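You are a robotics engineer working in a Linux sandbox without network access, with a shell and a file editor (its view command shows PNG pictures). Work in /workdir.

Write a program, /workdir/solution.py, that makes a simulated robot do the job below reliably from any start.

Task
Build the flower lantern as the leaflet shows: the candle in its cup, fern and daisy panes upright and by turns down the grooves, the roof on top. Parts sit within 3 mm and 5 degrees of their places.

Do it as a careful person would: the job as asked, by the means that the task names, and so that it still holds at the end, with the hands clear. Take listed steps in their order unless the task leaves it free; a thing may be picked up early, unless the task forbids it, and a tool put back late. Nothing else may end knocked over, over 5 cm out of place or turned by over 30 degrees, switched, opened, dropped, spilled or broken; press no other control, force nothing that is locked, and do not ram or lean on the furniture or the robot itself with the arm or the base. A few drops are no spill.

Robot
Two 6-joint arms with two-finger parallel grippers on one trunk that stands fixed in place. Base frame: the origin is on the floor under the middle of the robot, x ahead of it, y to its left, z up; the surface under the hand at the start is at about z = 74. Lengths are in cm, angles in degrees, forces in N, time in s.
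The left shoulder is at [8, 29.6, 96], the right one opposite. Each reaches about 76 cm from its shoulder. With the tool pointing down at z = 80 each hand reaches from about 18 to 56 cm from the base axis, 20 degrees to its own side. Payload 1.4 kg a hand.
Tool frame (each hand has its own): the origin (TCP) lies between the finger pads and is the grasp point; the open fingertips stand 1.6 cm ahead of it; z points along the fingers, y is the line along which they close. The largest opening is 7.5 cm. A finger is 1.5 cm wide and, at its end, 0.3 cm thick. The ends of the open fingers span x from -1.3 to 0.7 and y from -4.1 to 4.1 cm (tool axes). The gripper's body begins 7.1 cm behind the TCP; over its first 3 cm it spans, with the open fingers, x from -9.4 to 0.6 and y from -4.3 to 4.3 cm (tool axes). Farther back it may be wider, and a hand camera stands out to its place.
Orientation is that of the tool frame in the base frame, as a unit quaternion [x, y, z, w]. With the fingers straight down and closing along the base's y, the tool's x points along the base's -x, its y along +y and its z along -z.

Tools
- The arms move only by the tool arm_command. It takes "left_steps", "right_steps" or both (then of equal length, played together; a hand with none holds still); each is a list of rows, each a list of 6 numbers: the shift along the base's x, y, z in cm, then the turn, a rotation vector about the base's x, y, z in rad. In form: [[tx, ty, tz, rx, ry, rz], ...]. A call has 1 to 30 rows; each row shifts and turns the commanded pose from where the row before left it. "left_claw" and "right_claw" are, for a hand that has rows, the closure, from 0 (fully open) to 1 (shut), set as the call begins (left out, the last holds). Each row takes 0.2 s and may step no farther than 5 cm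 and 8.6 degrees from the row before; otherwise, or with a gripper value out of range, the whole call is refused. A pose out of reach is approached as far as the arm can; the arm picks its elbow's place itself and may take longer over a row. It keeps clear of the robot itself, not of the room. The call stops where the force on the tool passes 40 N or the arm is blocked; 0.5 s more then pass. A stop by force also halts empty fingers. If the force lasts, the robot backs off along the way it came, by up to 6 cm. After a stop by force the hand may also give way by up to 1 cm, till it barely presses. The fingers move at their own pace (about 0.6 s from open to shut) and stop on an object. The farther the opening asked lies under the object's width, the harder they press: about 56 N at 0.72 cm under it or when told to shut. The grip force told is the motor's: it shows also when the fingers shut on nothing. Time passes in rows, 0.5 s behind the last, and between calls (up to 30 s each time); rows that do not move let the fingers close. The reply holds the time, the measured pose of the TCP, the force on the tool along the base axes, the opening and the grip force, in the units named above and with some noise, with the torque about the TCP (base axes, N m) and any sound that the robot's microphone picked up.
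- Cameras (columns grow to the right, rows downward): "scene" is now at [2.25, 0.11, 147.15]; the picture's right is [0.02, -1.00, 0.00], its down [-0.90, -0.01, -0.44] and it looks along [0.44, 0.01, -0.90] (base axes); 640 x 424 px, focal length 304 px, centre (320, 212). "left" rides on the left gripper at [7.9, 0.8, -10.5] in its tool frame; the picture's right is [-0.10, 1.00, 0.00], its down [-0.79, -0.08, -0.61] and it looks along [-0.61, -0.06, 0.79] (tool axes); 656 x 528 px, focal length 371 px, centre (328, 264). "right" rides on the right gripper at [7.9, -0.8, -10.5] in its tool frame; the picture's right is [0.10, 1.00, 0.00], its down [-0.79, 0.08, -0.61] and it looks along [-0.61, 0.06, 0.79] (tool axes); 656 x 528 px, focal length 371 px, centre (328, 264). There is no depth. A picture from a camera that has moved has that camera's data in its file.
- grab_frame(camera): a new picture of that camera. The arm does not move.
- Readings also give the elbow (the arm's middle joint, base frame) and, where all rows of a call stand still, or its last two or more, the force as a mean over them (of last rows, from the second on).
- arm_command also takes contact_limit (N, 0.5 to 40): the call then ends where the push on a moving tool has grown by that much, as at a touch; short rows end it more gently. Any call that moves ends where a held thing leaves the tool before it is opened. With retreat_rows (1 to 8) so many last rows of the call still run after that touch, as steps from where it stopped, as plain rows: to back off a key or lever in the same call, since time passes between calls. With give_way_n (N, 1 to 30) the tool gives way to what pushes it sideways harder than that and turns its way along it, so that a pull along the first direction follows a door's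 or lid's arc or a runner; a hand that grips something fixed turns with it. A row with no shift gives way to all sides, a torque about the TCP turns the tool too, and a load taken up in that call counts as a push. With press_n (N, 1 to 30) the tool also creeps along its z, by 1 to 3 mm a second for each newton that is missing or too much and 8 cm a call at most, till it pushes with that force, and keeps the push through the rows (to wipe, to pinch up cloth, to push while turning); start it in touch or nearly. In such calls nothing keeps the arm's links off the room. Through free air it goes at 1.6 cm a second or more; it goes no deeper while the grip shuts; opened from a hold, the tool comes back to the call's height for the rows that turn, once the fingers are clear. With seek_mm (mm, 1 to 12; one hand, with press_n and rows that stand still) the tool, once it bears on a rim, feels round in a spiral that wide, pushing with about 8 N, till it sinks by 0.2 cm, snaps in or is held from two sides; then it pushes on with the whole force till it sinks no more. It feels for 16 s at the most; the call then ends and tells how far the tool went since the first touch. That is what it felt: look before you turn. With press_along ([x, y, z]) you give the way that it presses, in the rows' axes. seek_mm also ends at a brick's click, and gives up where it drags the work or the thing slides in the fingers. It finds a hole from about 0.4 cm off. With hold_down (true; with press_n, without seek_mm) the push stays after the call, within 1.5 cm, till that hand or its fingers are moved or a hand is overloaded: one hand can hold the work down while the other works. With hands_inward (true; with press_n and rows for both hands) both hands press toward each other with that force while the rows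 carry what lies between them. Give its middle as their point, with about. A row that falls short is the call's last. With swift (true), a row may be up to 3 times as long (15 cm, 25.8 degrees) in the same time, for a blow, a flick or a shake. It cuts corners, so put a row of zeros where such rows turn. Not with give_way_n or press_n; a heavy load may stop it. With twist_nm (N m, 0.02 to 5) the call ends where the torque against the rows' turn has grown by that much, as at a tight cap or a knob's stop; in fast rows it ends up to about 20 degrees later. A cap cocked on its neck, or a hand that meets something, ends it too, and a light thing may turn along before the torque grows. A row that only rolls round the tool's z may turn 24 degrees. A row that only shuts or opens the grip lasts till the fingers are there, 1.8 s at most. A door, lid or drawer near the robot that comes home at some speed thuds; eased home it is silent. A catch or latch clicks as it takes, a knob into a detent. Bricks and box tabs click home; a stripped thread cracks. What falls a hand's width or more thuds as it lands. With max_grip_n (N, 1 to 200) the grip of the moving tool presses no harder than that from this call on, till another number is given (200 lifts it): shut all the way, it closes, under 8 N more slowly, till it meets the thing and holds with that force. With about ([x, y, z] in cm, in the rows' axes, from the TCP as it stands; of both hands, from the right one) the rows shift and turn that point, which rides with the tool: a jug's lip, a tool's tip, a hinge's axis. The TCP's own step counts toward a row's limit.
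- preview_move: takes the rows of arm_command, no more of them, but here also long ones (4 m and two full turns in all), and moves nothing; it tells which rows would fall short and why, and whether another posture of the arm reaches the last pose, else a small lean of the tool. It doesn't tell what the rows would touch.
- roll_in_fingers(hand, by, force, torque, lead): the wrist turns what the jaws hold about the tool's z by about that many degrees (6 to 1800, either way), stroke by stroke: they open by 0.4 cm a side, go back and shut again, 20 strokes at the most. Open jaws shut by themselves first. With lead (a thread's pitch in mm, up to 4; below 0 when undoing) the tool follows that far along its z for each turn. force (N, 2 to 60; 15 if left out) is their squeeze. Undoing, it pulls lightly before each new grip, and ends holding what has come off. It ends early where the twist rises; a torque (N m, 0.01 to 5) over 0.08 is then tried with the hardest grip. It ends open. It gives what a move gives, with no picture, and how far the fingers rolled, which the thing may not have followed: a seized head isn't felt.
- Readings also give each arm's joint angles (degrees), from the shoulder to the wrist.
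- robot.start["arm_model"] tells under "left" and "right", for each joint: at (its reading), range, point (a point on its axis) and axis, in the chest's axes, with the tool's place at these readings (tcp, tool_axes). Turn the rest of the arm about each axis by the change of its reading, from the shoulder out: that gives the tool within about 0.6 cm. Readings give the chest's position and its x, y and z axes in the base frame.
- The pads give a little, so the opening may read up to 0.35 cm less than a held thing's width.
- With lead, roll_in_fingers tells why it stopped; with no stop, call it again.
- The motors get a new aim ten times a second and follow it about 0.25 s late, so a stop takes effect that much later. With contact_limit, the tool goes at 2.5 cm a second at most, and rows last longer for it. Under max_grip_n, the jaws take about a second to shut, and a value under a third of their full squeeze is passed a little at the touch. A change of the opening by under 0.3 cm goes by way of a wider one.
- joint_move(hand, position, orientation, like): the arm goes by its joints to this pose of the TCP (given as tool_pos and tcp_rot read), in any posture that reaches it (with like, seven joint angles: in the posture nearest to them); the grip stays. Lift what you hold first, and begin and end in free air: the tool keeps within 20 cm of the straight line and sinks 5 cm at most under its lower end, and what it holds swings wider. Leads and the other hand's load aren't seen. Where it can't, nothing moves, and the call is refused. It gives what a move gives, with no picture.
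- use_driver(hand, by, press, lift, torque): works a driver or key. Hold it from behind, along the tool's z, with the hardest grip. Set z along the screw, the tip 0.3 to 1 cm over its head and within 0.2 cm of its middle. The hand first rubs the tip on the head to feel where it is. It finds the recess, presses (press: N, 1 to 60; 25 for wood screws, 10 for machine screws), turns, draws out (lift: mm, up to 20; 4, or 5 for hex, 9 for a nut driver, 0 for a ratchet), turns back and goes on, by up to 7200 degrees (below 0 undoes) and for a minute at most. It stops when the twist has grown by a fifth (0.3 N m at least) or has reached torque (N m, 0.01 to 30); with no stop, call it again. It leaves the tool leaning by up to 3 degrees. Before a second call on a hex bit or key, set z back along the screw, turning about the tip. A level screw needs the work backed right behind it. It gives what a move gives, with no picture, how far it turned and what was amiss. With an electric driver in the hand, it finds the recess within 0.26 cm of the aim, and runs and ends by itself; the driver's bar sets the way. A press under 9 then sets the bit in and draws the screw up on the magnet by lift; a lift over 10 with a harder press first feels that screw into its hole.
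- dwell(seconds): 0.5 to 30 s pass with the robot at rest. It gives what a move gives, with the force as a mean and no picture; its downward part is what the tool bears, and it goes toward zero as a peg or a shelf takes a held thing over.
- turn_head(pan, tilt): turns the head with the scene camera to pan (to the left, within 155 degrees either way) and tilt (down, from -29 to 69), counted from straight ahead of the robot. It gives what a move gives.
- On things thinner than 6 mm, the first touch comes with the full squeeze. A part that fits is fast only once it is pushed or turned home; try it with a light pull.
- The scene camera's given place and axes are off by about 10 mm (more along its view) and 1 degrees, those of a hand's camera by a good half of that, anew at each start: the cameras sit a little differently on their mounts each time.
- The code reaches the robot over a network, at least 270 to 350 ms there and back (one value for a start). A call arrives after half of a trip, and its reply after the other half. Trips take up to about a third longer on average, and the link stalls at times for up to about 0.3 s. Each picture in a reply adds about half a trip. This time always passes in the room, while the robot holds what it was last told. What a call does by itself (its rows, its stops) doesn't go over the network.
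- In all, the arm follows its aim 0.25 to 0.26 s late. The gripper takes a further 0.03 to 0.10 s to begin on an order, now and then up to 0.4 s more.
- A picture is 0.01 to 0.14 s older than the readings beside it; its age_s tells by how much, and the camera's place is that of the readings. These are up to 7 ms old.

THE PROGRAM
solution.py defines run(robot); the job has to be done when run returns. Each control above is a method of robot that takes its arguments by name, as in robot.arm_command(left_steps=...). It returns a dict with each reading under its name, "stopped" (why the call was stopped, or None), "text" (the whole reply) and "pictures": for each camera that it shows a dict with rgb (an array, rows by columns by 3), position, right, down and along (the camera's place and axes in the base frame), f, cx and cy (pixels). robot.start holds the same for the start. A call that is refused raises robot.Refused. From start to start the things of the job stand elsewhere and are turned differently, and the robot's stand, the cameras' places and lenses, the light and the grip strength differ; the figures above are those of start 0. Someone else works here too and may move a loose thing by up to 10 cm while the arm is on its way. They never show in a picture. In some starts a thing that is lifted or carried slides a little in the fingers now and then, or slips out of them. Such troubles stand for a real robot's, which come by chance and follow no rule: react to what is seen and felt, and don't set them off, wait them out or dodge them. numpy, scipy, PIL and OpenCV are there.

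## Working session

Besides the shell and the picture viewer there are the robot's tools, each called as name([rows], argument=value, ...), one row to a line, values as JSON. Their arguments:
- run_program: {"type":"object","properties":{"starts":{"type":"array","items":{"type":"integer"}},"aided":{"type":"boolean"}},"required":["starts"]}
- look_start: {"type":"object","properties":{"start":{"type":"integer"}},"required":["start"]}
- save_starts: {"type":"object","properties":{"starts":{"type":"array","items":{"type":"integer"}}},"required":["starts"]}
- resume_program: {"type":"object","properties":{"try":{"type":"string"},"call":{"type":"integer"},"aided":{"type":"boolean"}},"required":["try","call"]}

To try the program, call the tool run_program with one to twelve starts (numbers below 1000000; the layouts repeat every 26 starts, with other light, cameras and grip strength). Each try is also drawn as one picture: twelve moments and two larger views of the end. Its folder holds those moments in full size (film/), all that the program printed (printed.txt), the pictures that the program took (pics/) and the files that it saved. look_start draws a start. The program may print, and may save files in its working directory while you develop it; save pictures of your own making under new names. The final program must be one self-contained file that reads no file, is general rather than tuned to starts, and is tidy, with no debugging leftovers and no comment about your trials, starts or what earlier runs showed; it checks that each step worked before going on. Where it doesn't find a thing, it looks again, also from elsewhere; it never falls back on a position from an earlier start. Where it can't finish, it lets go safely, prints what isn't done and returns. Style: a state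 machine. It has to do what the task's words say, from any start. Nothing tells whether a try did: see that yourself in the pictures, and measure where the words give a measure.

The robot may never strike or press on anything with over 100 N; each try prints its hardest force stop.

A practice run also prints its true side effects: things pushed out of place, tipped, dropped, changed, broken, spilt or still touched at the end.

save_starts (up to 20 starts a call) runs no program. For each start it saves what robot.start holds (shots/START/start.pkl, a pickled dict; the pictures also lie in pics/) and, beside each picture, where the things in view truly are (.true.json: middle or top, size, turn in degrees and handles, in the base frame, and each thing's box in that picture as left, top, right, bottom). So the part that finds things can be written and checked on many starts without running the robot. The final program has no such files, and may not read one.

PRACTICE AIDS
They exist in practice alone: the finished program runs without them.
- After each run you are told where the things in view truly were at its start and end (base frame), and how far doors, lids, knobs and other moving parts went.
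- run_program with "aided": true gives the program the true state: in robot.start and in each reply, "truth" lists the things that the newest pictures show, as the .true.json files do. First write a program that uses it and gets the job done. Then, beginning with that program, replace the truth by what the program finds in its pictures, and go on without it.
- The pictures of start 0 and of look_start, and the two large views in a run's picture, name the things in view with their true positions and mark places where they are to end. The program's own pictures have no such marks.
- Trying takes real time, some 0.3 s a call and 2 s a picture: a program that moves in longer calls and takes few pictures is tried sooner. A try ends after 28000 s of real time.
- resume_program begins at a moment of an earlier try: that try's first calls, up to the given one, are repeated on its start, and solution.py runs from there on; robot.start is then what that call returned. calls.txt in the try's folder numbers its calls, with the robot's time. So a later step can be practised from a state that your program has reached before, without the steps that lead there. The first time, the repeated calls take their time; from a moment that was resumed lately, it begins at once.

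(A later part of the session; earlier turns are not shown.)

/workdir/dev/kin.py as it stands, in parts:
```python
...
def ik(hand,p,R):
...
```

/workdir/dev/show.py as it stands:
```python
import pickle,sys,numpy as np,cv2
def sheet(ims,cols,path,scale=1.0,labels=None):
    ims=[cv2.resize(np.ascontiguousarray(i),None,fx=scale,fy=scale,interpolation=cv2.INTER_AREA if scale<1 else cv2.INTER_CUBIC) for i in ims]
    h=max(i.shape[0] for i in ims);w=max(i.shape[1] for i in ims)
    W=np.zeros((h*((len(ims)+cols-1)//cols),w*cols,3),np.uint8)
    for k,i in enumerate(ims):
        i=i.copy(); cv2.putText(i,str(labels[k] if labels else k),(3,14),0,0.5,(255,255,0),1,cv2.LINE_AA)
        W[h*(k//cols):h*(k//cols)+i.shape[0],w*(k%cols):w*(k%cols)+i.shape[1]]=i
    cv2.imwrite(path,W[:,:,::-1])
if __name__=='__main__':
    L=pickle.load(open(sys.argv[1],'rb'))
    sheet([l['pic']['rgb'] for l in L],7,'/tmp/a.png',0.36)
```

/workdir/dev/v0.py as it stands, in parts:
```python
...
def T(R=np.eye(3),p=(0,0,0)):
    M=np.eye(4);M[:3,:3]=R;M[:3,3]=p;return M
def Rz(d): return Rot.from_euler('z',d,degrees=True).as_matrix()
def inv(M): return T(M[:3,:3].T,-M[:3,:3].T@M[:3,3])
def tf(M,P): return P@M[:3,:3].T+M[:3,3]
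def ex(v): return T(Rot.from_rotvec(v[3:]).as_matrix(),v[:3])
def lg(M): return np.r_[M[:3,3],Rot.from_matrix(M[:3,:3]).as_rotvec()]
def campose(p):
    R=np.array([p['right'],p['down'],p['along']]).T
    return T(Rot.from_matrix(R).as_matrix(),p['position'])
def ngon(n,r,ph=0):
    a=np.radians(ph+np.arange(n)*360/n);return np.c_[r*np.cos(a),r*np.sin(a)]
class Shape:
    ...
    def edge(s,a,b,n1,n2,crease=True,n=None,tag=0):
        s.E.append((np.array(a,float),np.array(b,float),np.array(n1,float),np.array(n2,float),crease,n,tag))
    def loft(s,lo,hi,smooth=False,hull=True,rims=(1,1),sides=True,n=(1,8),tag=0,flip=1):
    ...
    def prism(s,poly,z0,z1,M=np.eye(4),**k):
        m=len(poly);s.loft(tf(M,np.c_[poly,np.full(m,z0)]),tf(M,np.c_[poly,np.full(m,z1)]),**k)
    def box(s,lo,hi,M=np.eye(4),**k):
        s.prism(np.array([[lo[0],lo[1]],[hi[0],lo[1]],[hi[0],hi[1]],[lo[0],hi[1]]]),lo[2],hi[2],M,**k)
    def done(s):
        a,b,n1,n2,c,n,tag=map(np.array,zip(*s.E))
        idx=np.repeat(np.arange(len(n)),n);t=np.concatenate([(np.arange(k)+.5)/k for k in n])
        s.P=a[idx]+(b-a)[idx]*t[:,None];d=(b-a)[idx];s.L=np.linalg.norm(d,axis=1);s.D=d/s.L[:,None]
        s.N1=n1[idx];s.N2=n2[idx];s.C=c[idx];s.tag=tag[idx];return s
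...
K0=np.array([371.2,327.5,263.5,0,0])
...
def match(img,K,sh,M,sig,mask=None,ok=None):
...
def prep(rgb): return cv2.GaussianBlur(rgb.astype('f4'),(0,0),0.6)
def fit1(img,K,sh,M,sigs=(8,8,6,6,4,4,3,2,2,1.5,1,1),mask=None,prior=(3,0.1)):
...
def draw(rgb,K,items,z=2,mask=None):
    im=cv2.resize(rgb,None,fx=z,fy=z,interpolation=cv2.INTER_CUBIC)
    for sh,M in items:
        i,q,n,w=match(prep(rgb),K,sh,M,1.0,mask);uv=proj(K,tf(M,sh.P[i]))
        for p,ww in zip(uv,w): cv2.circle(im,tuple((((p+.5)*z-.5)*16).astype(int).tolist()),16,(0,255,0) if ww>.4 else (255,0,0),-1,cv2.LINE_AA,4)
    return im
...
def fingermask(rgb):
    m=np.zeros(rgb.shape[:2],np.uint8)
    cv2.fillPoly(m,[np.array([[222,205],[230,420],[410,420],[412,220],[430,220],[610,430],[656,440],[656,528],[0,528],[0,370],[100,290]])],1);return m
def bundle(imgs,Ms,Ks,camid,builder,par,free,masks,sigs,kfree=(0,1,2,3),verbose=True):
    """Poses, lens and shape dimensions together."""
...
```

View /tmp/a.png

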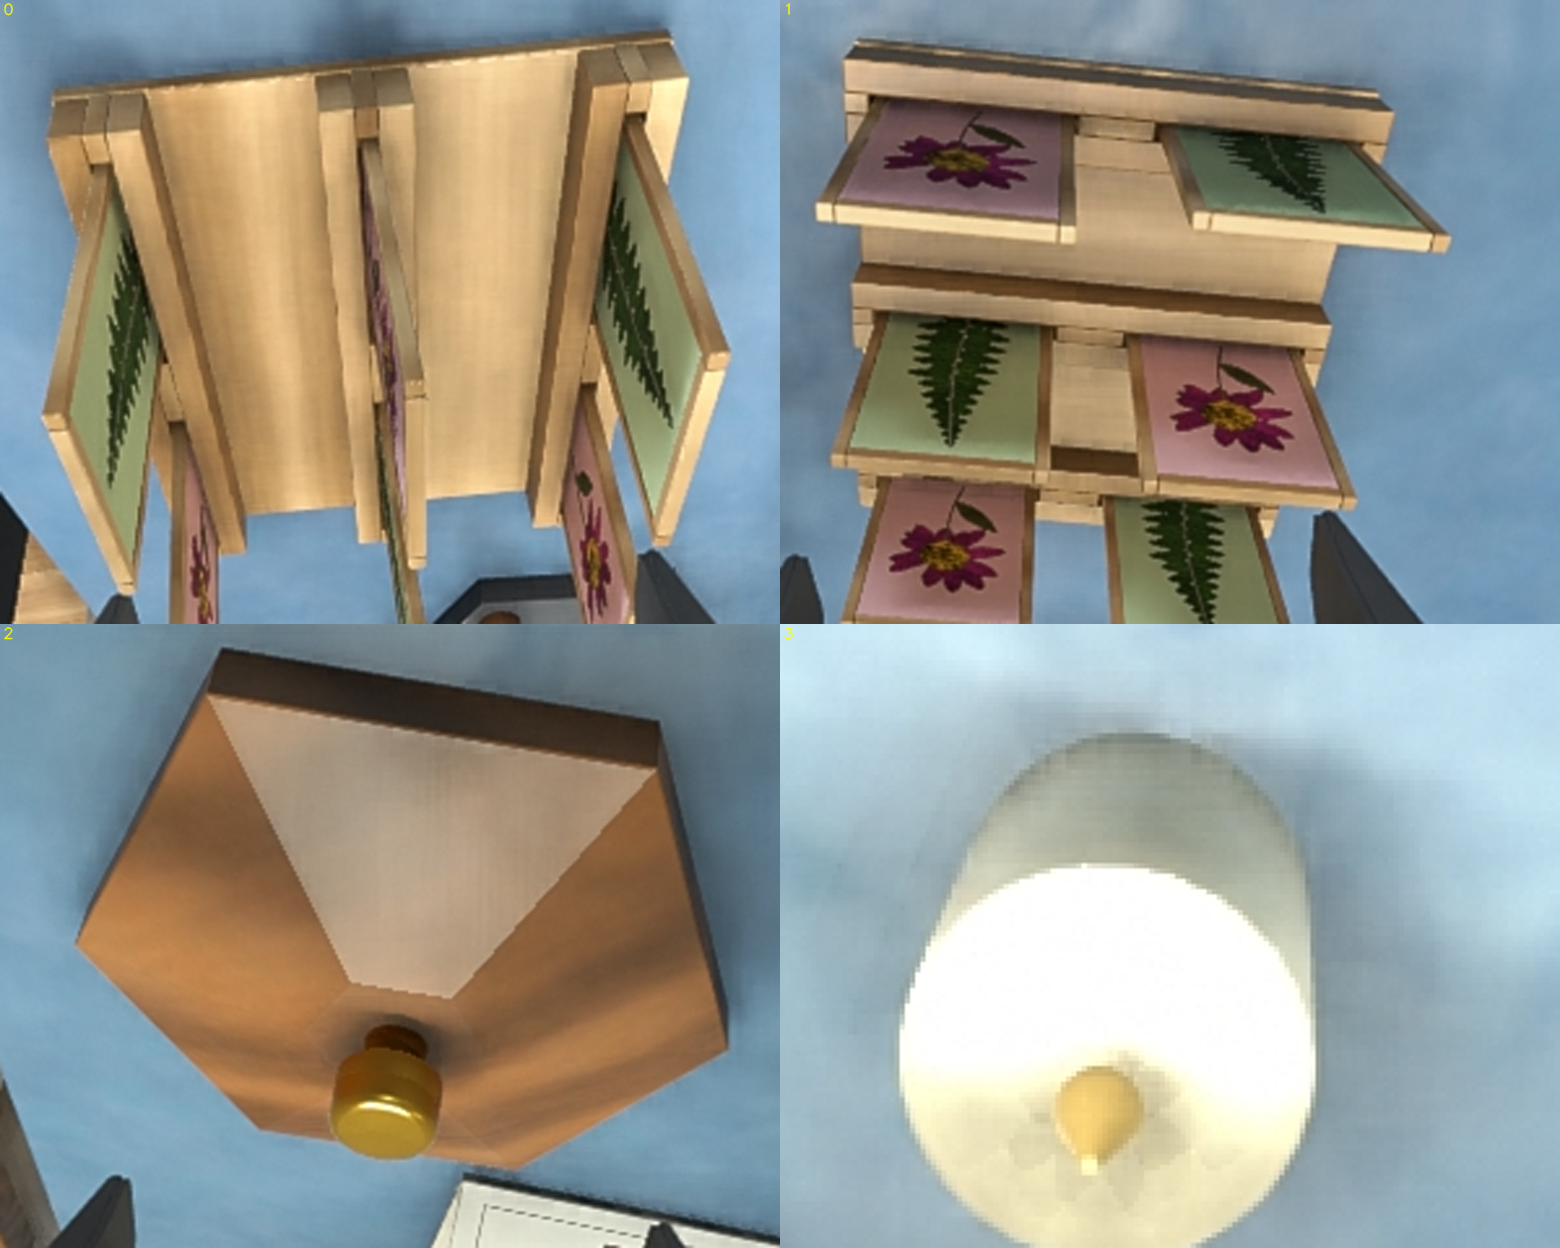

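```bash
cd /workdir/dev; cat m2.py m3.py; cat > m8.py <<'E'
from v0 import *
from show import sheet
from kin import ik,fk
L=pickle.load(open('/workdir/runs/005_start1/log.pkl','rb'))
X0=pickle.load(open('/tmp/X0.pkl','rb'))
tr={t['name']:t for l in L for t in l['truth']}
P=lambda n:T(Rz(tr[n]['yaw']),[*tr[n]['centre'][:2],74])
def rack(hx,hy,fl,row,gap,rail,top,stop,mid,stoptop):
    s=Shape();s.box([-hx,-hy,0],[hx,hy,fl],n=(14,1))
    for y in(-row,0,row):
        for sg in(1,-1):
            a,b=sorted([y+sg*gap,y+sg*(gap+rail)]);s.box([-hx,a,fl],[hx,b,top],n=(12,2),tag=1)
        for a,b in((-hx,-stop),(-mid,mid),(stop,hx)):
            s.box([a,y-gap,fl],[b,y+gap,stoptop],n=(1,1),tag=2)
        for x in(-4,4):
            t=Shape();t.box([x-2.85,y-.45,fl],[x+2.85,y+.45,fl+10]);s.H+=t.H
    return s.done()
RP=dict(hx=7.6,hy=7.4,fl=.6,row=6.2,gap=.27,rail=.8,top=2.4,stop=6.95,mid=1.05,stoptop=2.39)
rng=np.random.default_rng(0)
Ms=[];ks=list(range(24,32));imgs=[prep(L[k]['pic']['rgb']) for k in ks];masks=[fingermask(L[k]['pic']['rgb'])[:,::-1].copy() for k in ks]
sh=rack(**RP)
for k,img,m in zip(ks,imgs,masks):
    M0=inv(campose(L[k]['pic']))@P('pane stand');best=(None,0)
    for t in range(70):
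        M,sc=fit1(img,K0,sh,ex(np.r_[rng.normal(0,.5,3),rng.normal(0,.06,3)])@M0,sigs=(16,16,12,8,8,5,5,3,2,1.5,1),mask=m)
        if sc>best[1]: best=(M,sc)
    Ms.append(best[0]);print(k,best[1],lg(best[0]@inv(M0))*[1,1,1,57,57,57])
pickle.dump(Ms,open('/tmp/m8.pkl','wb'))
sheet([draw(L[k]['pic']['rgb'],K0,[(sh,M)],1,m)[:330,100:560] for k,M,m in zip(ks,Ms,masks)],3,'/tmp/a.png',1)
E
time python3 m8.py
```

```text
from v0 import *
from show import sheet
L=pickle.load(open('/workdir/runs/005_start1/log.pkl','rb'))
out=pickle.load(open('/tmp/m1.pkl','rb'));ks=list(out)
imgs=[prep(L[k]['pic']['rgb']) for k in ks];cid=[0 if L[k]['cam']=='right' else 1 for k in ks]
masks=[fingermask(imgs[0]) if c==0 else fingermask(imgs[0])[:,::-1] for c in cid]
par=dict(BASE,rp=0.93,Rp=6.55,gb=0.45)
free=[k for k in par if k!='R']
Ms,Ks,par=bundle(imgs,[out[k] for k in ks],[K0,K0],cid,base_shape,par,free,masks,[3,3,2,2,2,1.5,1.5,1,1,1,1,.7,.7,.7])
Ms2,Ks2,par2=bundle(imgs,Ms,Ks,cid,base_shape,par,free,masks,[1,.7,.7,.7],kfree=(0,1,2,3,4))
Ms2,Ks2,par2=bundle(imgs,Ms,[K0,K0],cid,base_shape,par,free,masks,[2,2,1,1,1,.7,.7,.7],kfree=())
pickle.dump((ks,Ms,Ks,par),open('/tmp/m2.pkl','wb'))
sh=base_shape(**par)
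sheet([draw(L[ks[j]]['pic']['rgb'],Ks[cid[j]],[(sh,Ms[j])],z=3,mask=masks[j])[:900,450:1500] for j in(3,9)],2,'/tmp/a.png',0.8)
from v0 import *
from kin import *
L=pickle.load(open('/workdir/runs/005_start1/log.pkl','rb'))
ks,Ms,Ks,par=pickle.load(open('/tmp/m2.pkl','rb'))
obs=[]
for k,M in zip(ks,Ms):
    l=L[k];h=l['cam']
    if h!='right': continue
    rd=l['read'];Tt=T(Rot.from_quat(rd[h+'_tcp_rot']).as_matrix(),rd[h+'_tool_pos'])
    q=np.delete(rd[h+'_joint angles'],2);q2=ik(h,Tt[:3,3],Tt[:3,:3])
    X=inv(Tt)@campose(l['pic'])
    obs.append((q2,M,X));print(k,q2,lg(inv(fk(h,q))@Tt)[:3],lg(X))
X0=obs[0][2]
def res(v,pr=True):
    B=T(Rz(169+v[12]),(38.9+v[13],-0.2+v[14],74+v[15]));r=[]
    for q,M,_ in obs:
        C=fk('right',q+v[:6])@X0@ex(v[6:12]);Ct=B@inv(M)
        tip=np.array([[0,0,13.]])
        r.append(np.r_[(tf(Ct,tip)-tf(C,tip))[0]/0.1,np.degrees(Rot.from_matrix(Ct[:3,:3]@C[:3,:3].T).as_rotvec())/0.3])
    if not pr: return np.array(r)*[.1,.1,.1,.3,.3,.3]
    return np.r_[np.ravel(r),v[:6]/3,v[6:9]/.6,v[9:12]/.012,v[12]/.3,v[13:16]/.04]
s=least_squares(res,np.zeros(16));print(s.x[:6],s.x[6:9],np.degrees(s.x[9:12]),s.x[12:]);print(res(s.x,False))
24 0.86836586472562 [ 1.107  1.136  0.183  2.202 -1.75   2.22 ]
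25 0.7853218973823177 [ 0.987  1.025  0.422  2.232 -1.442  2.604]
26 0.7824618221514755 [ 1.165  0.692  0.307  1.013 -2.522  0.821]
27 0.7564763796992193 [ 1.391  0.549  0.337 -0.078 -3.228  1.029]
28 0.8369337588611151 [ 1.242  0.368  0.428 -0.912 -2.565  0.19 ]
29 0.8964073818349833 [ 1.557  0.608  0.071  0.609 -3.763  1.687]
30 0.7461007592839765 [ 0.807  1.296  0.328  2.031 -0.508  3.34 ]
31 0.7669450113166731 [0.234 1.096 0.321 1.452 0.805 3.778]
real	1m27.733s
user	1m27.132s
sys	0m0.352s
```

View /tmp/a.png

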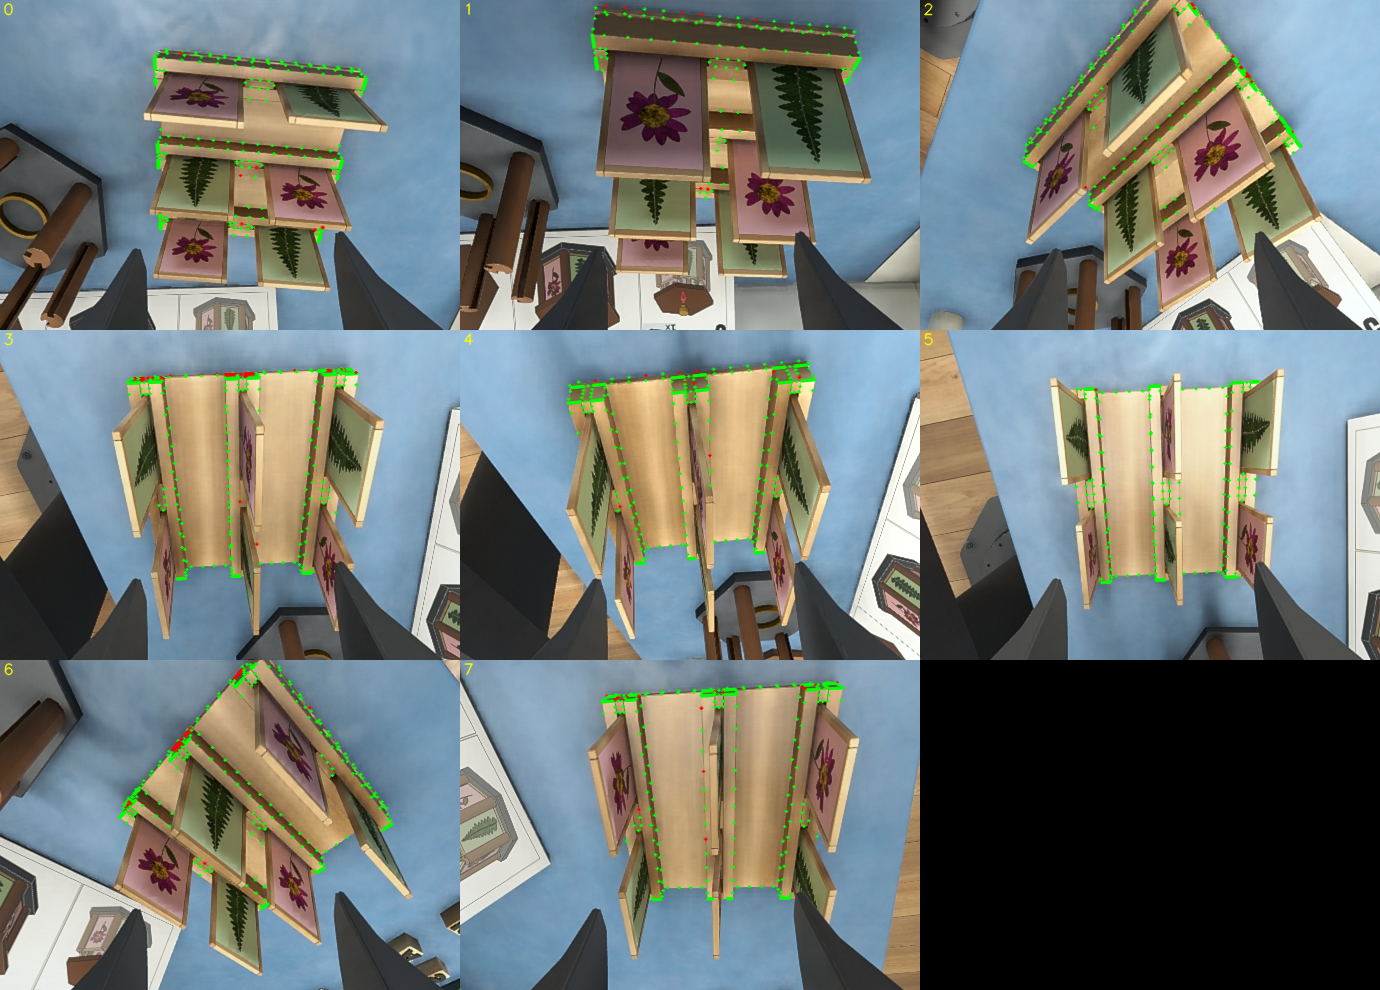

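```bash
cd /workdir/dev; cat > m9.py <<'E'
from v0 import *
from show import sheet
L=pickle.load(open('/workdir/runs/005_start1/log.pkl','rb'))
Ms=pickle.load(open('/tmp/m8.pkl','rb'))
def rack(hx,hy,fl,row,gap,rail,top,stop,mid,stoptop,pw,pt,ph,fr,**k):
    s=Shape();s.box([-hx,-hy,0],[hx,hy,fl],n=(14,1));j=0
    for y in(-row,0,row):
        for sg in(1,-1):
            a,b=sorted([y+sg*gap,y+sg*(gap+rail)]);s.box([-hx,a,fl],[hx,b,top],n=(12,2),tag=1)
        for a,b in((-hx,-stop),(-mid,mid),(stop,hx)):
            s.box([a,y-gap,fl],[b,y+gap,stoptop],n=(1,1),tag=2)
        for x in(-4,4):
            M=T(Rot.from_euler('x',k[f'l{j}'],degrees=True).as_matrix(),(x+k[f'x{j}'],y+k[f'y{j}'],fl));j+=1
            s.box([-pw,-pt,0],[pw,pt,ph],M,n=(6,12),tag=3)
            for sg in(1,-1):
                n=M[:3,1]*sg;c=tf(M,np.array([[-pw+fr,sg*pt,fr],[-pw+fr,sg*pt,ph-fr],[pw-fr,sg*pt,ph-fr],[pw-fr,sg*pt,fr]]))
                for i in range(3): s.edge(c[i],c[i+1],n,n,n=8,tag=4)
    return s.done()
par=dict(hx=7.6,hy=7.4,fl=.6,row=6.2,gap=.27,rail=.8,top=2.4,stop=6.95,mid=1.05,stoptop=2.39,pw=2.8,pt=.2,ph=10,fr=.35)
for j in range(6): par.update({f'l{j}':0,f'x{j}':0,f'y{j}':0})
ks=list(range(24,32));imgs=[prep(L[k]['pic']['rgb']) for k in ks];masks=[fingermask(L[k]['pic']['rgb'])[:,::-1].copy() for k in ks]
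for j in range(6):
    sc=[]
    ls=np.arange(-3,3.1,.5)
    for l in ls:
        sh=rack(**{**par,f'l{j}':l});sc.append(sum(match(i,K0,sh,M,1.5,m)[3].mean() for i,M,m in zip(imgs,Ms,masks)))
    par[f'l{j}']=ls[np.argmax(sc)]
free=[k for k in par if k not in('hx','stoptop')]
Ms,Ks,par=bundle(imgs,Ms,[K0],[0]*8,rack,par,free,masks,[2,2,1.5,1.5,1,1,1,1,.7,.7,.7],kfree=())
pickle.dump((Ms,par),open('/tmp/m9.pkl','wb'))
sh=rack(**par)
sheet([draw(L[ks[j]]['pic']['rgb'],K0,[(sh,Ms[j])],3,masks[j])[:900,550:1550] for j in(0,4)],2,'/tmp/a.png',.8)
E
time python3 m9.py
cat > m10.py <<'E'
from v0 import *
from show import sheet
L=pickle.load(open('/workdir/runs/005_start1/log.pkl','rb'))
tr={t['name']:t for l in L for t in l['truth']}
P=lambda n:T(Rz(tr[n]['yaw']),[*tr[n]['centre'][:2],74])
def roof(R,rim,r,top,sr,kr,k0,k1):
    s=Shape();s.prism(ngon(6,R),0,rim,n=(14,2),rims=(1,0))
    s.loft(np.c_[ngon(6,R),[rim]*6],np.c_[ngon(6,r),[top]*6],rims=(0,1),n=(4,8),tag=1)
    for k in range(6):
        V=np.c_[ngon(6,R),[rim]*6];n=Rz(30+60*k)[:,0]
        s.edge(V[k],V[(k+1)%6],n,n*(top-rim)/7+[0,0,(R-r)*.866/7],n=14)
    s.prism(ngon(24,sr),top,k0,smooth=True,rims=(1,0),n=(1,2),tag=2)
    s.prism(ngon(24,kr),k0,k1,smooth=True,n=(1,3),tag=3)
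    return s.done()
par=dict(R=8.33,rim=1.,r=2,top=3,sr=.65,kr=1.15,k0=3.9,k1=5.4)
ks=[13,14,15,8,16];imgs=[prep(L[k]['pic']['rgb']) for k in ks];masks=[fingermask(L[k]['pic']['rgb']) for k in ks]
sh=roof(**par);Ms=[];rng=np.random.default_rng(0)
for k,img,m in zip(ks,imgs,masks):
    M0=inv(campose(L[k]['pic']))@P('lantern roof');best=(None,0)
    for t in range(40):
        M,sc=fit1(img,K0,sh,ex(np.r_[rng.normal(0,.5,3),rng.normal(0,.06,3)])@M0,sigs=(16,16,12,8,8,5,5,3,2),mask=m)
        if sc>best[1]: best=(M,sc)
    Ms.append(best[0]);print(k,best[1],lg(best[0]@inv(M0))*[1,1,1,57,57,57])
Ms,Ks,par=bundle(imgs[:4],Ms[:4],[K0],[0]*4,roof,par,[k for k in par if k!='R'],masks,[3,3,3,2,2,1.5,1.5,1,1,1,1,.7,.7,.7],kfree=())
sh=roof(**par)
sheet([draw(L[ks[j]]['pic']['rgb'],K0,[(sh,Ms[j])],2,masks[j])[:600,(0 if j==3 else 300):][:,:700] for j in range(4)],2,'/tmp/b.png',1)
E
time python3 m10.py
```

```text
rms 0.3532724564509778 w 0.7368962905602404 {'hx': 7.6, 'hy': 7.411, 'fl': 0.5, 'row': 6.213, 'gap': 0.295, 'rail': 0.778, 'top': 2.351, 'stop': 6.969, 'mid': 1.046, 'stoptop': 2.39, 'pw': 2.784, 'pt': 0.179, 'ph': 10.059, 'fr': 0.395, 'l0': 1.53, 'x0': -0.004, 'y0': 0.002, 'l1': -1.559, 'x1': 0.021, 'y1': 0.009, 'l2': -1.741, 'x2': 0.001, 'y2': -0.02, 'l3': -1.598, 'x3': 0.016, 'y3': -0.002, 'l4': 1.785, 'x4': -0.001, 'y4': 0.035, 'l5': 1.828, 'x5': 0.013, 'y5': 0.042} [array([371.2, 327.5, 263.5,   0. ,   0. ])]
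13 0.6990528694665707 [-0.04  -0.649 -0.469 -1.79  -0.712  7.269]
14 0.5939364226178059 [ 0.543 -0.138 -0.386 -1.237 -1.462  6.733]
15 0.6441192108064712 [ 0.472  0.177 -0.268  0.835 -2.102  6.731]
8 0.6548871774272913 [ 0.613  0.19  -0.485  2.472 -1.986  6.058]
16 0.8095189113780952 [ 0.473  0.039 -0.659  0.59  -0.462  6.92 ]
rms 0.2669747356625048 w 0.6821955970590065 {'R': 8.33, 'rim': 1.321, 'r': 2.313, 'top': 2.811, 'sr': 0.261, 'kr': 1.26, 'k0': 3.835, 'k1': 5.304} [array([371.2, 327.5, 263.5,   0. ,   0. ])]
real	0m16.661s
user	0m19.055s
sys	0m0.255s

real	0m15.795s
user	0m15.845s
sys	0m0.140s
```

View /tmp/b.png

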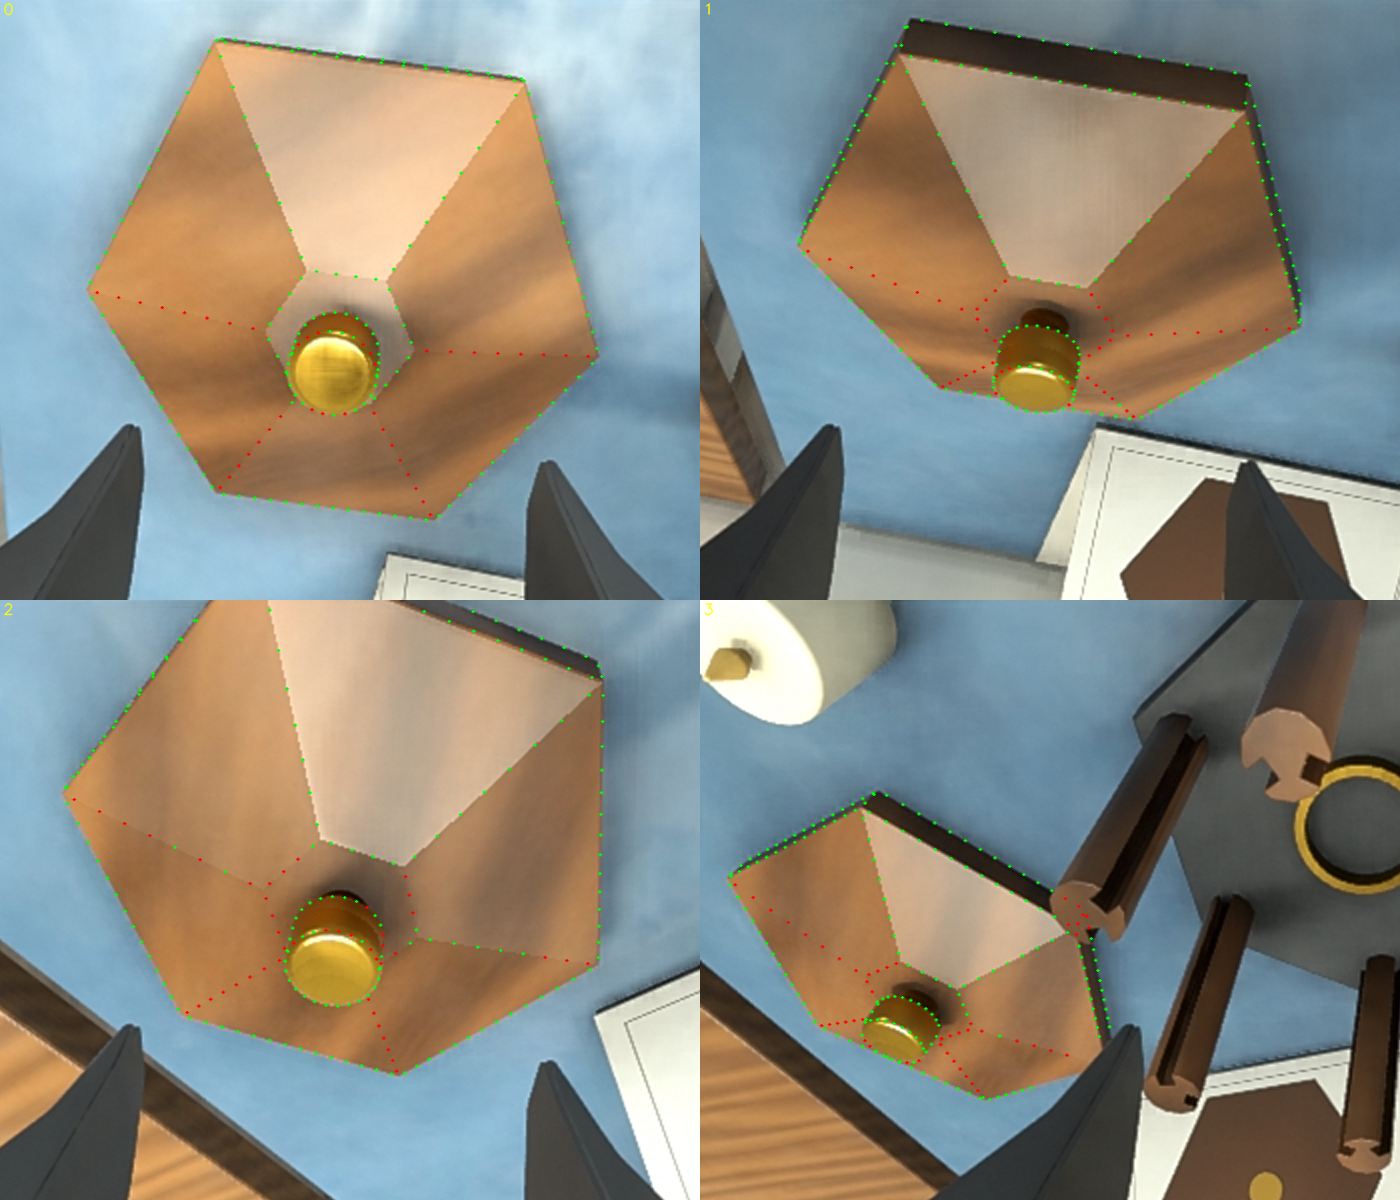

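```bash
cd /workdir; python3 -c "
import pickle,sys,cv2,numpy as np
sys.path.append('dev')
from show import sheet
L=pickle.load(open('runs/005_start1/log.pkl','rb'))
g=lambda k:(255*(L[k]['pic']['rgb'][180:]/255.)**.6).astype('u1')
print([L[k]['read']['right_grip_width'] for k in range(17,24)])
sheet([g(17),g(20),g(22),g(27)],2,'/tmp/a.png',1.25)
"
```

```text
[7.49, 7.49, 5.28, 3.01, 1.5, 0.39, 0.0]
```

View /tmp/a.png

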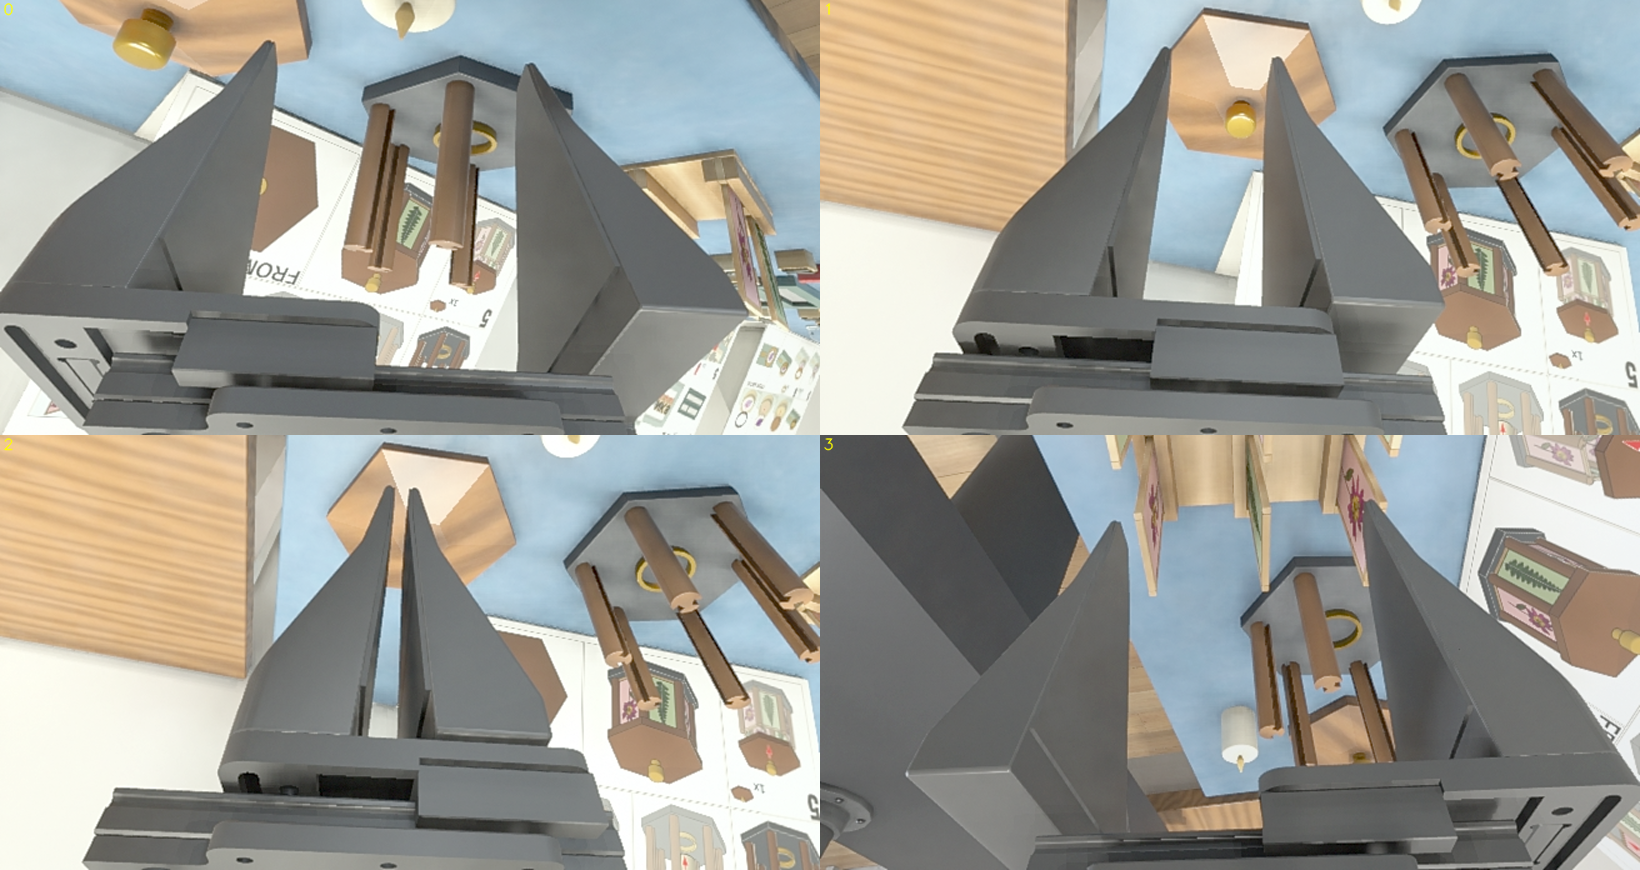

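```bash
cd /workdir; python3 - <<'E'
import pickle,sys,json,numpy as np
sys.path.append('dev')
from kin import *
np.set_printoptions(precision=2,suppress=True,linewidth=200)
S=[pickle.load(open(f'shots/{s}/start.pkl','rb')) for s in range(26)]
print(S[1].keys()); print(S[1]['left_tool_pos'],S[1]['left_tcp_rot'],{k:v for k,v in S[1]['pictures']['left'].items() if k!='rgb'})
print(np.ptp([s['chest position'] for s in S],axis=0),S[1]['arm_model']['left'])
for s in range(26):
    T=[t for c in('scene','left','right') for t in json.load(open(f'shots/{s}/pics/000_{c}.true.json'))['things']]
    g=lambda n:([t for t in T if t['name']==n]+[None])[0]
    b,r,o,c=g('lantern base'),g('pane stand'),g('lantern roof'),g('battery candle')
    ls=[t for t in T if t['name']=='leaflet' and abs(t['size'][0]-42)<1]
    l=min(ls,key=lambda t:np.hypot(*(np.array(t['centre'])-b['centre'])[:2]))
    n=np.array([np.cos(np.radians(l['yaw']+90)),np.sin(np.radians(l['yaw']+90))])
    f=lambda t:'   none' if t is None else f"({t['centre'][0]:4.0f},{t['centre'][1]:4.0f},{t['yaw']:4.0f}) {(np.array(l['centre'][:2])-t['centre'][:2])@n-9.65:4.0f}"
    print(s,'base',f(b),'rack',f(r),'roof',f(o),'candle',f(c),'leaf',l['centre'][:2],l['yaw'],b['foot_top_z'][0])
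rec=pickle.load(open('runs/008_start2/rec.pkl','rb'))
q0=[r for r in rec if r[0]=='creep'][0][1]
for r in [r for r in rec if r[0]=='creep'][::2]: print(r[1]-q0,ik('left',r[2],r[3])-q0)
E
```

```text
dict_keys(['stopped', 'text', 'clock', 'left_tool_pos', 'left_tcp_rot', 'left_contact_force', 'left_moment', 'left_grip_width', 'left_finger_force', 'left_joint angles', 'left_elbow', 'right_tool_pos', 'right_tcp_rot', 'right_contact_force', 'right_moment', 'right_grip_width', 'right_finger_force', 'right_joint angles', 'right_elbow', 'chest position', 'chest axes', 'pictures', 'arm_model'])
[31.96, 23.21, 97.66] [0.001, 1.0, 0.003, 0.002] {'position': array([ 24.01,  23.96, 108.11]), 'right': array([0.1 , 0.99, 0.  ]), 'down': array([ 0.79, -0.08,  0.61]), 'along': array([ 0.61, -0.06, -0.79]), 'f': 371.2, 'cx': 328.0, 'cy': 264.0, 'age_s': 0.03}
[0.03 0.04 0.03] {'at': [12.78, 8.38, 0.0, 96.34, 75.15, 90.32, 12.65], 'range': [[-148.0, 173.0], [-88.0, 118.0], [0.0, 0.0], [2.0, 175.0], [-88.0, 88.0], [2.0, 178.0], [-118.0, 118.0]], 'point': [[6.0, 30.0, -4.09], [7.95, 29.56, 0.0], [7.95, 29.56, 0.0], [11.7, 28.7, 26.12], [36.3, 23.12, 25.7], [40.17, 22.25, 18.31], [36.33, 23.14, 14.77]], 'axis': [[0.0, 0.0, -1.0], [0.2212, 0.9752, 0.0], [0.0, 0.0, 0.0], [0.2212, 0.9752, 0.0], [0.2212, 0.9752, 0.0], [0.9752, -0.2212, 0.0023], [-0.0035, -0.0049, 1.0]], 'slides': [False, False, False, False, False, False, False], 'tcp': [31.97, 23.21, 1.65], 'tool_axes': [[-1.0, 0.0023, -0.0035], [0.0023, 1.0, 0.0049], [0.0035, 0.0049, -1.0]]}
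0 base (  39,  -2, -88)   10 rack (  40,  21, -95)   10 roof (  37, -25, -75)   12 candle (  26,  -3, -22)   23 leaf [59.0, -0.9] -90.0 74.0
1 base (  39,  -0, 169)   11 rack (  34,  21, -98)   16 roof (  41, -22,  95)    9 candle (  28, -14, 106)   22 leaf [59.7, 3.0] -90.0 74.0
2 base (  43,   3, -85)   12 rack (  43,  23, -72)   12 roof (  40, -22, -76)   15 candle (  30,  -8,  93)   26 leaf [64.7, 3.0] -90.0 74.0
3 base (  38,   9, -90)   12 rack (  38,  31,-110)   12 roof (  40, -15, -97)   10 candle (  23,  11, -86)   27 leaf [59.7, 8.0] -90.0 74.0
4 base (  36,   8, -90)    9 rack (  32,  28,-123)   14 roof (  34, -18, -90)   11 candle (  24,  -4, 134)   21 leaf [54.7, 8.0] -90.0 74.0
5 base (  35, -11,-174)   15 rack    none roof (  34, -37,   0)   16 candle (  33, -26, -21)   17 leaf [59.7, 52.0] -90.0 74.0
6 base (  39,   8,-112)   16 rack (  43,  31, -83)   11 roof (  43, -17, -89)   11 candle (  31, -15,-125)   24 leaf [64.1, 6.5] -90.0 74.0
7 base (  44,  -4, -84)   11 rack (  40,  22, -61)   15 roof (  44, -25, -92)   11 candle (  32, -18,  -7)   23 leaf [64.6, 1.0] -90.0 74.0
8 base (  44,   3, -94)   11 rack (  42,  22, -93)   13 roof (  46, -18, -92)    9 candle (  30,  -1,  12)   25 leaf [65.0, -4.3] -91.0 74.0
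9 base (  39,  -7, -97)   11 rack    none roof (  40, -28, -90)   10 candle (  26, -20, 119)   25 leaf [59.7, -7.0] -90.0 74.0Traceback (most recent call last):
  File "<stdin>", line 13, in <module>
ValueError: min() iterable argument is empty
```

```bash
cd /workdir; python3 - <<'E'
import pickle,sys,json,numpy as np
sys.path.append('dev')
from kin import *
S=pickle.load(open(f'shots/1/start.pkl','rb'))
print([list(map(float,S['pictures']['left'][k])) for k in ('position','right')])
np.set_printoptions(precision=2,suppress=True,linewidth=200)
for s in range(10,26):
    T=[t for c in('scene','left','right') for t in json.load(open(f'shots/{s}/pics/000_{c}.true.json'))['things']]
    g=lambda n:([t for t in T if t['name']==n]+[None])[0]
    b,r,o,c=g('lantern base'),g('pane stand'),g('lantern roof'),g('battery candle')
    ls=[t for t in T if t['name']=='leaflet']
    if not ls: print(s,'-');continue
    l=min(ls,key=lambda t:np.hypot(*(np.array(t['centre'])-b['centre'])[:2]))
    n=np.array([np.cos(np.radians(l['yaw']+90)),np.sin(np.radians(l['yaw']+90))])
    f=lambda t:'   none' if t is None else f"({t['centre'][0]:3.0f},{t['centre'][1]:3.0f},{t['yaw']:4.0f}) {(np.array(l['centre'][:2])-t['centre'][:2])@n-9.65:3.0f}"
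    print(s,'B',f(b),'R',f(r),'O',f(o),'C',f(c),l['centre'][:2],l['yaw'])
rec=pickle.load(open('runs/008_start2/rec.pkl','rb'))
q0=[r for r in rec if r[0]=='creep'][0][1]
for r in [r for r in rec if r[0]=='creep'][::2]: print(r[1]-q0,ik('left',r[2],r[3])-q0)
E
```

```text
[[24.01, 23.96, 108.11], [0.0997, 0.995, 0.0049]]
10 -
11 B ( 35,  9, -93)  10 R ( 29, 31, -51)  16 O ( 26,-13,-100)  20 C ( 22,  7, 109)  23 [54.9, 7.1] -89.0
12 B ( 39, -5,-104)  11 R    none O ( 36,-26, -89)  14 C ( 25,-12,-134)  25 [59.7, -2.0] -90.0
13 -
14 B ( 35, -8, -92)  10 R ( 30, 10, -82)  16 O ( 36,-28, -90)  10 C ( 24,-24,  50)  21 [54.7, -7.0] -90.0
15 B ( 35, -7, -83)  10 R ( 29, 16, -74)  16 O ( 35,-34, 179)  10 C ( 20,-28, 144)  25 [54.7, -7.0] -90.0
16 B ( 34,  2, 100)  16 R ( 36, 26,-105)  14 O ( 40,-18, -90)  10 C ( 24,-14,-100)  26 [59.7, 3.0] -90.0
17 B ( 38,  4,  96)  12 R ( 38, 28, -79)  12 O ( 40,-18, -90)   9 C ( 29,-13, -51)  20 [59.2, 4.6] -91.0
18 B ( 37, -5,   5)  13 R ( 32, 13, -93)  18 O ( 40,-26, -89)  10 C ( 28,-27, -29)  22 [59.7, -7.0] -90.0
19 B ( 28,-12, 175)  17 R ( 30,  7, -96)  15 O ( 35,-30, -88)  10 C ( 20,-26, -57)  25 [54.7, -12.4] -90.0
20 -
21 B ( 36,  8,  91)  14 R ( 35, 28, -72)  15 O ( 39,-14, -85)  11 C ( 26, -9,-101)  25 [59.7, 8.0] -90.0
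22 B ( 40, -4, -84)  15 R ( 35, 17, -84)  20 O ( 46,-22, -90)  10 C ( 34,-24,  -4)  21 [64.7, -2.0] -90.0
23 B ( 46, -5, -39)  16 R ( 35, 12, -44)  13 O ( 63,-15, -46)  11 C ( 49,-21, 135)  25 [64.1, 13.7] -46.0
24 B ( 40,  7, -88)   9 R ( 40, 29, -94)  10 O ( 39,-12, -95)  11 C ( 25,  1, -72)  25 [59.6, 9.4] -90.0
25 B ( 41, -7, -89)   9 R ( 31, 14, -87)  19 O ( 38,-28, -28)  12 C ( 28, -9, -93)  22 [59.7, -7.0] -90.0
[0. 0. 0. 0. 0. 0.] [ 0.37 -0.41 -0.68  0.33  0.5   0.16]
[-0.08  0.2   0.19 -0.13 -0.13 -0.1 ] [ 0.24 -0.24 -0.19 -0.01 -0.01  0.05]
[-0.15  0.39  0.39 -0.27 -0.27 -0.21] [ 0.23  0.15 -0.23  0.12  0.05 -0.23]
[-0.23  0.59  0.58 -0.4  -0.4  -0.31] [ 0.22  0.23 -0.   -0.07  0.04 -0.25]
[-0.3   0.78  0.78 -0.54 -0.54 -0.42] [ 0.01  0.32  0.46 -0.43 -0.35 -0.35]
[-0.38  0.98  0.97 -0.67 -0.67 -0.52] [ 0.02  0.54  0.67 -0.51 -0.37 -0.29]
[-0.45  1.17  1.17 -0.81 -0.81 -0.63] [ 0.02  0.79  0.62 -0.47 -0.27 -0.21]
[-0.53  1.37  1.36 -0.94 -0.94 -0.73] [-0.19  1.05  0.71 -0.58 -0.69 -0.81]
[-0.6   1.56  1.56 -1.08 -1.08 -0.84] [-0.2   1.07  0.79 -0.68 -0.69 -0.82]
[-0.68  1.76  1.75 -1.21 -1.21 -0.94] [-0.22  1.1   1.29 -1.1  -0.7  -0.85]
[-0.75  1.95  1.95 -1.35 -1.35 -1.05] [-0.36  1.35  1.57 -1.18 -1.08 -0.83]
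[-0.83  2.15  2.14 -1.48 -1.48 -1.15] [-0.39  1.36  1.87 -1.38 -1.1  -0.87]
[-0.9   2.34  2.34 -1.62 -1.62 -1.26] [-0.63  1.69  1.85 -1.33 -1.38 -1.21]
[-0.98  2.54  2.53 -1.75 -1.75 -1.36] [-0.65  1.84  2.22 -1.51 -1.4  -1.15]
[-1.05  2.73  2.73 -1.89 -1.89 -1.47] [-0.69  2.17  2.24 -1.63 -1.42 -1.2 ]
[-1.05  2.73  2.73 -1.89 -1.89 -1.47] [-0.67  2.38  2.31 -1.67 -1.44 -1.19]
[-0.98  2.54  2.53 -1.75 -1.75 -1.36] [-0.67  2.31  2.37 -1.66 -1.44 -1.19]
[-0.9   2.34  2.34 -1.62 -1.62 -1.26] [-0.6   2.38  2.17 -1.43 -1.44 -1.22]
[-0.83  2.15  2.14 -1.48 -1.48 -1.15] [-0.61  2.41  2.11 -1.28 -1.45 -1.24]
[-0.75  1.95  1.95 -1.35 -1.35 -1.05] [-0.57  2.53  1.7  -0.99 -1.45 -1.2 ]
[-0.68  1.76  1.75 -1.21 -1.21 -0.94] [-0.45  2.38  1.57 -0.95 -1.42 -1.16]
[-0.6   1.56  1.56 -1.08 -1.08 -0.84] [-0.49  2.41  1.39 -0.9  -1.42 -1.26]
[-0.53  1.37  1.36 -0.94 -0.94 -0.73] [-0.5   2.39  1.37 -0.87 -1.42 -1.27]
[-0.45  1.17  1.17 -0.81 -0.81 -0.63] [-0.44  2.35  0.9  -0.7  -1.15 -0.96]
[-0.38  0.98  0.97 -0.67 -0.67 -0.52] [-0.47  2.25  1.02 -0.73 -1.27 -0.97]
```

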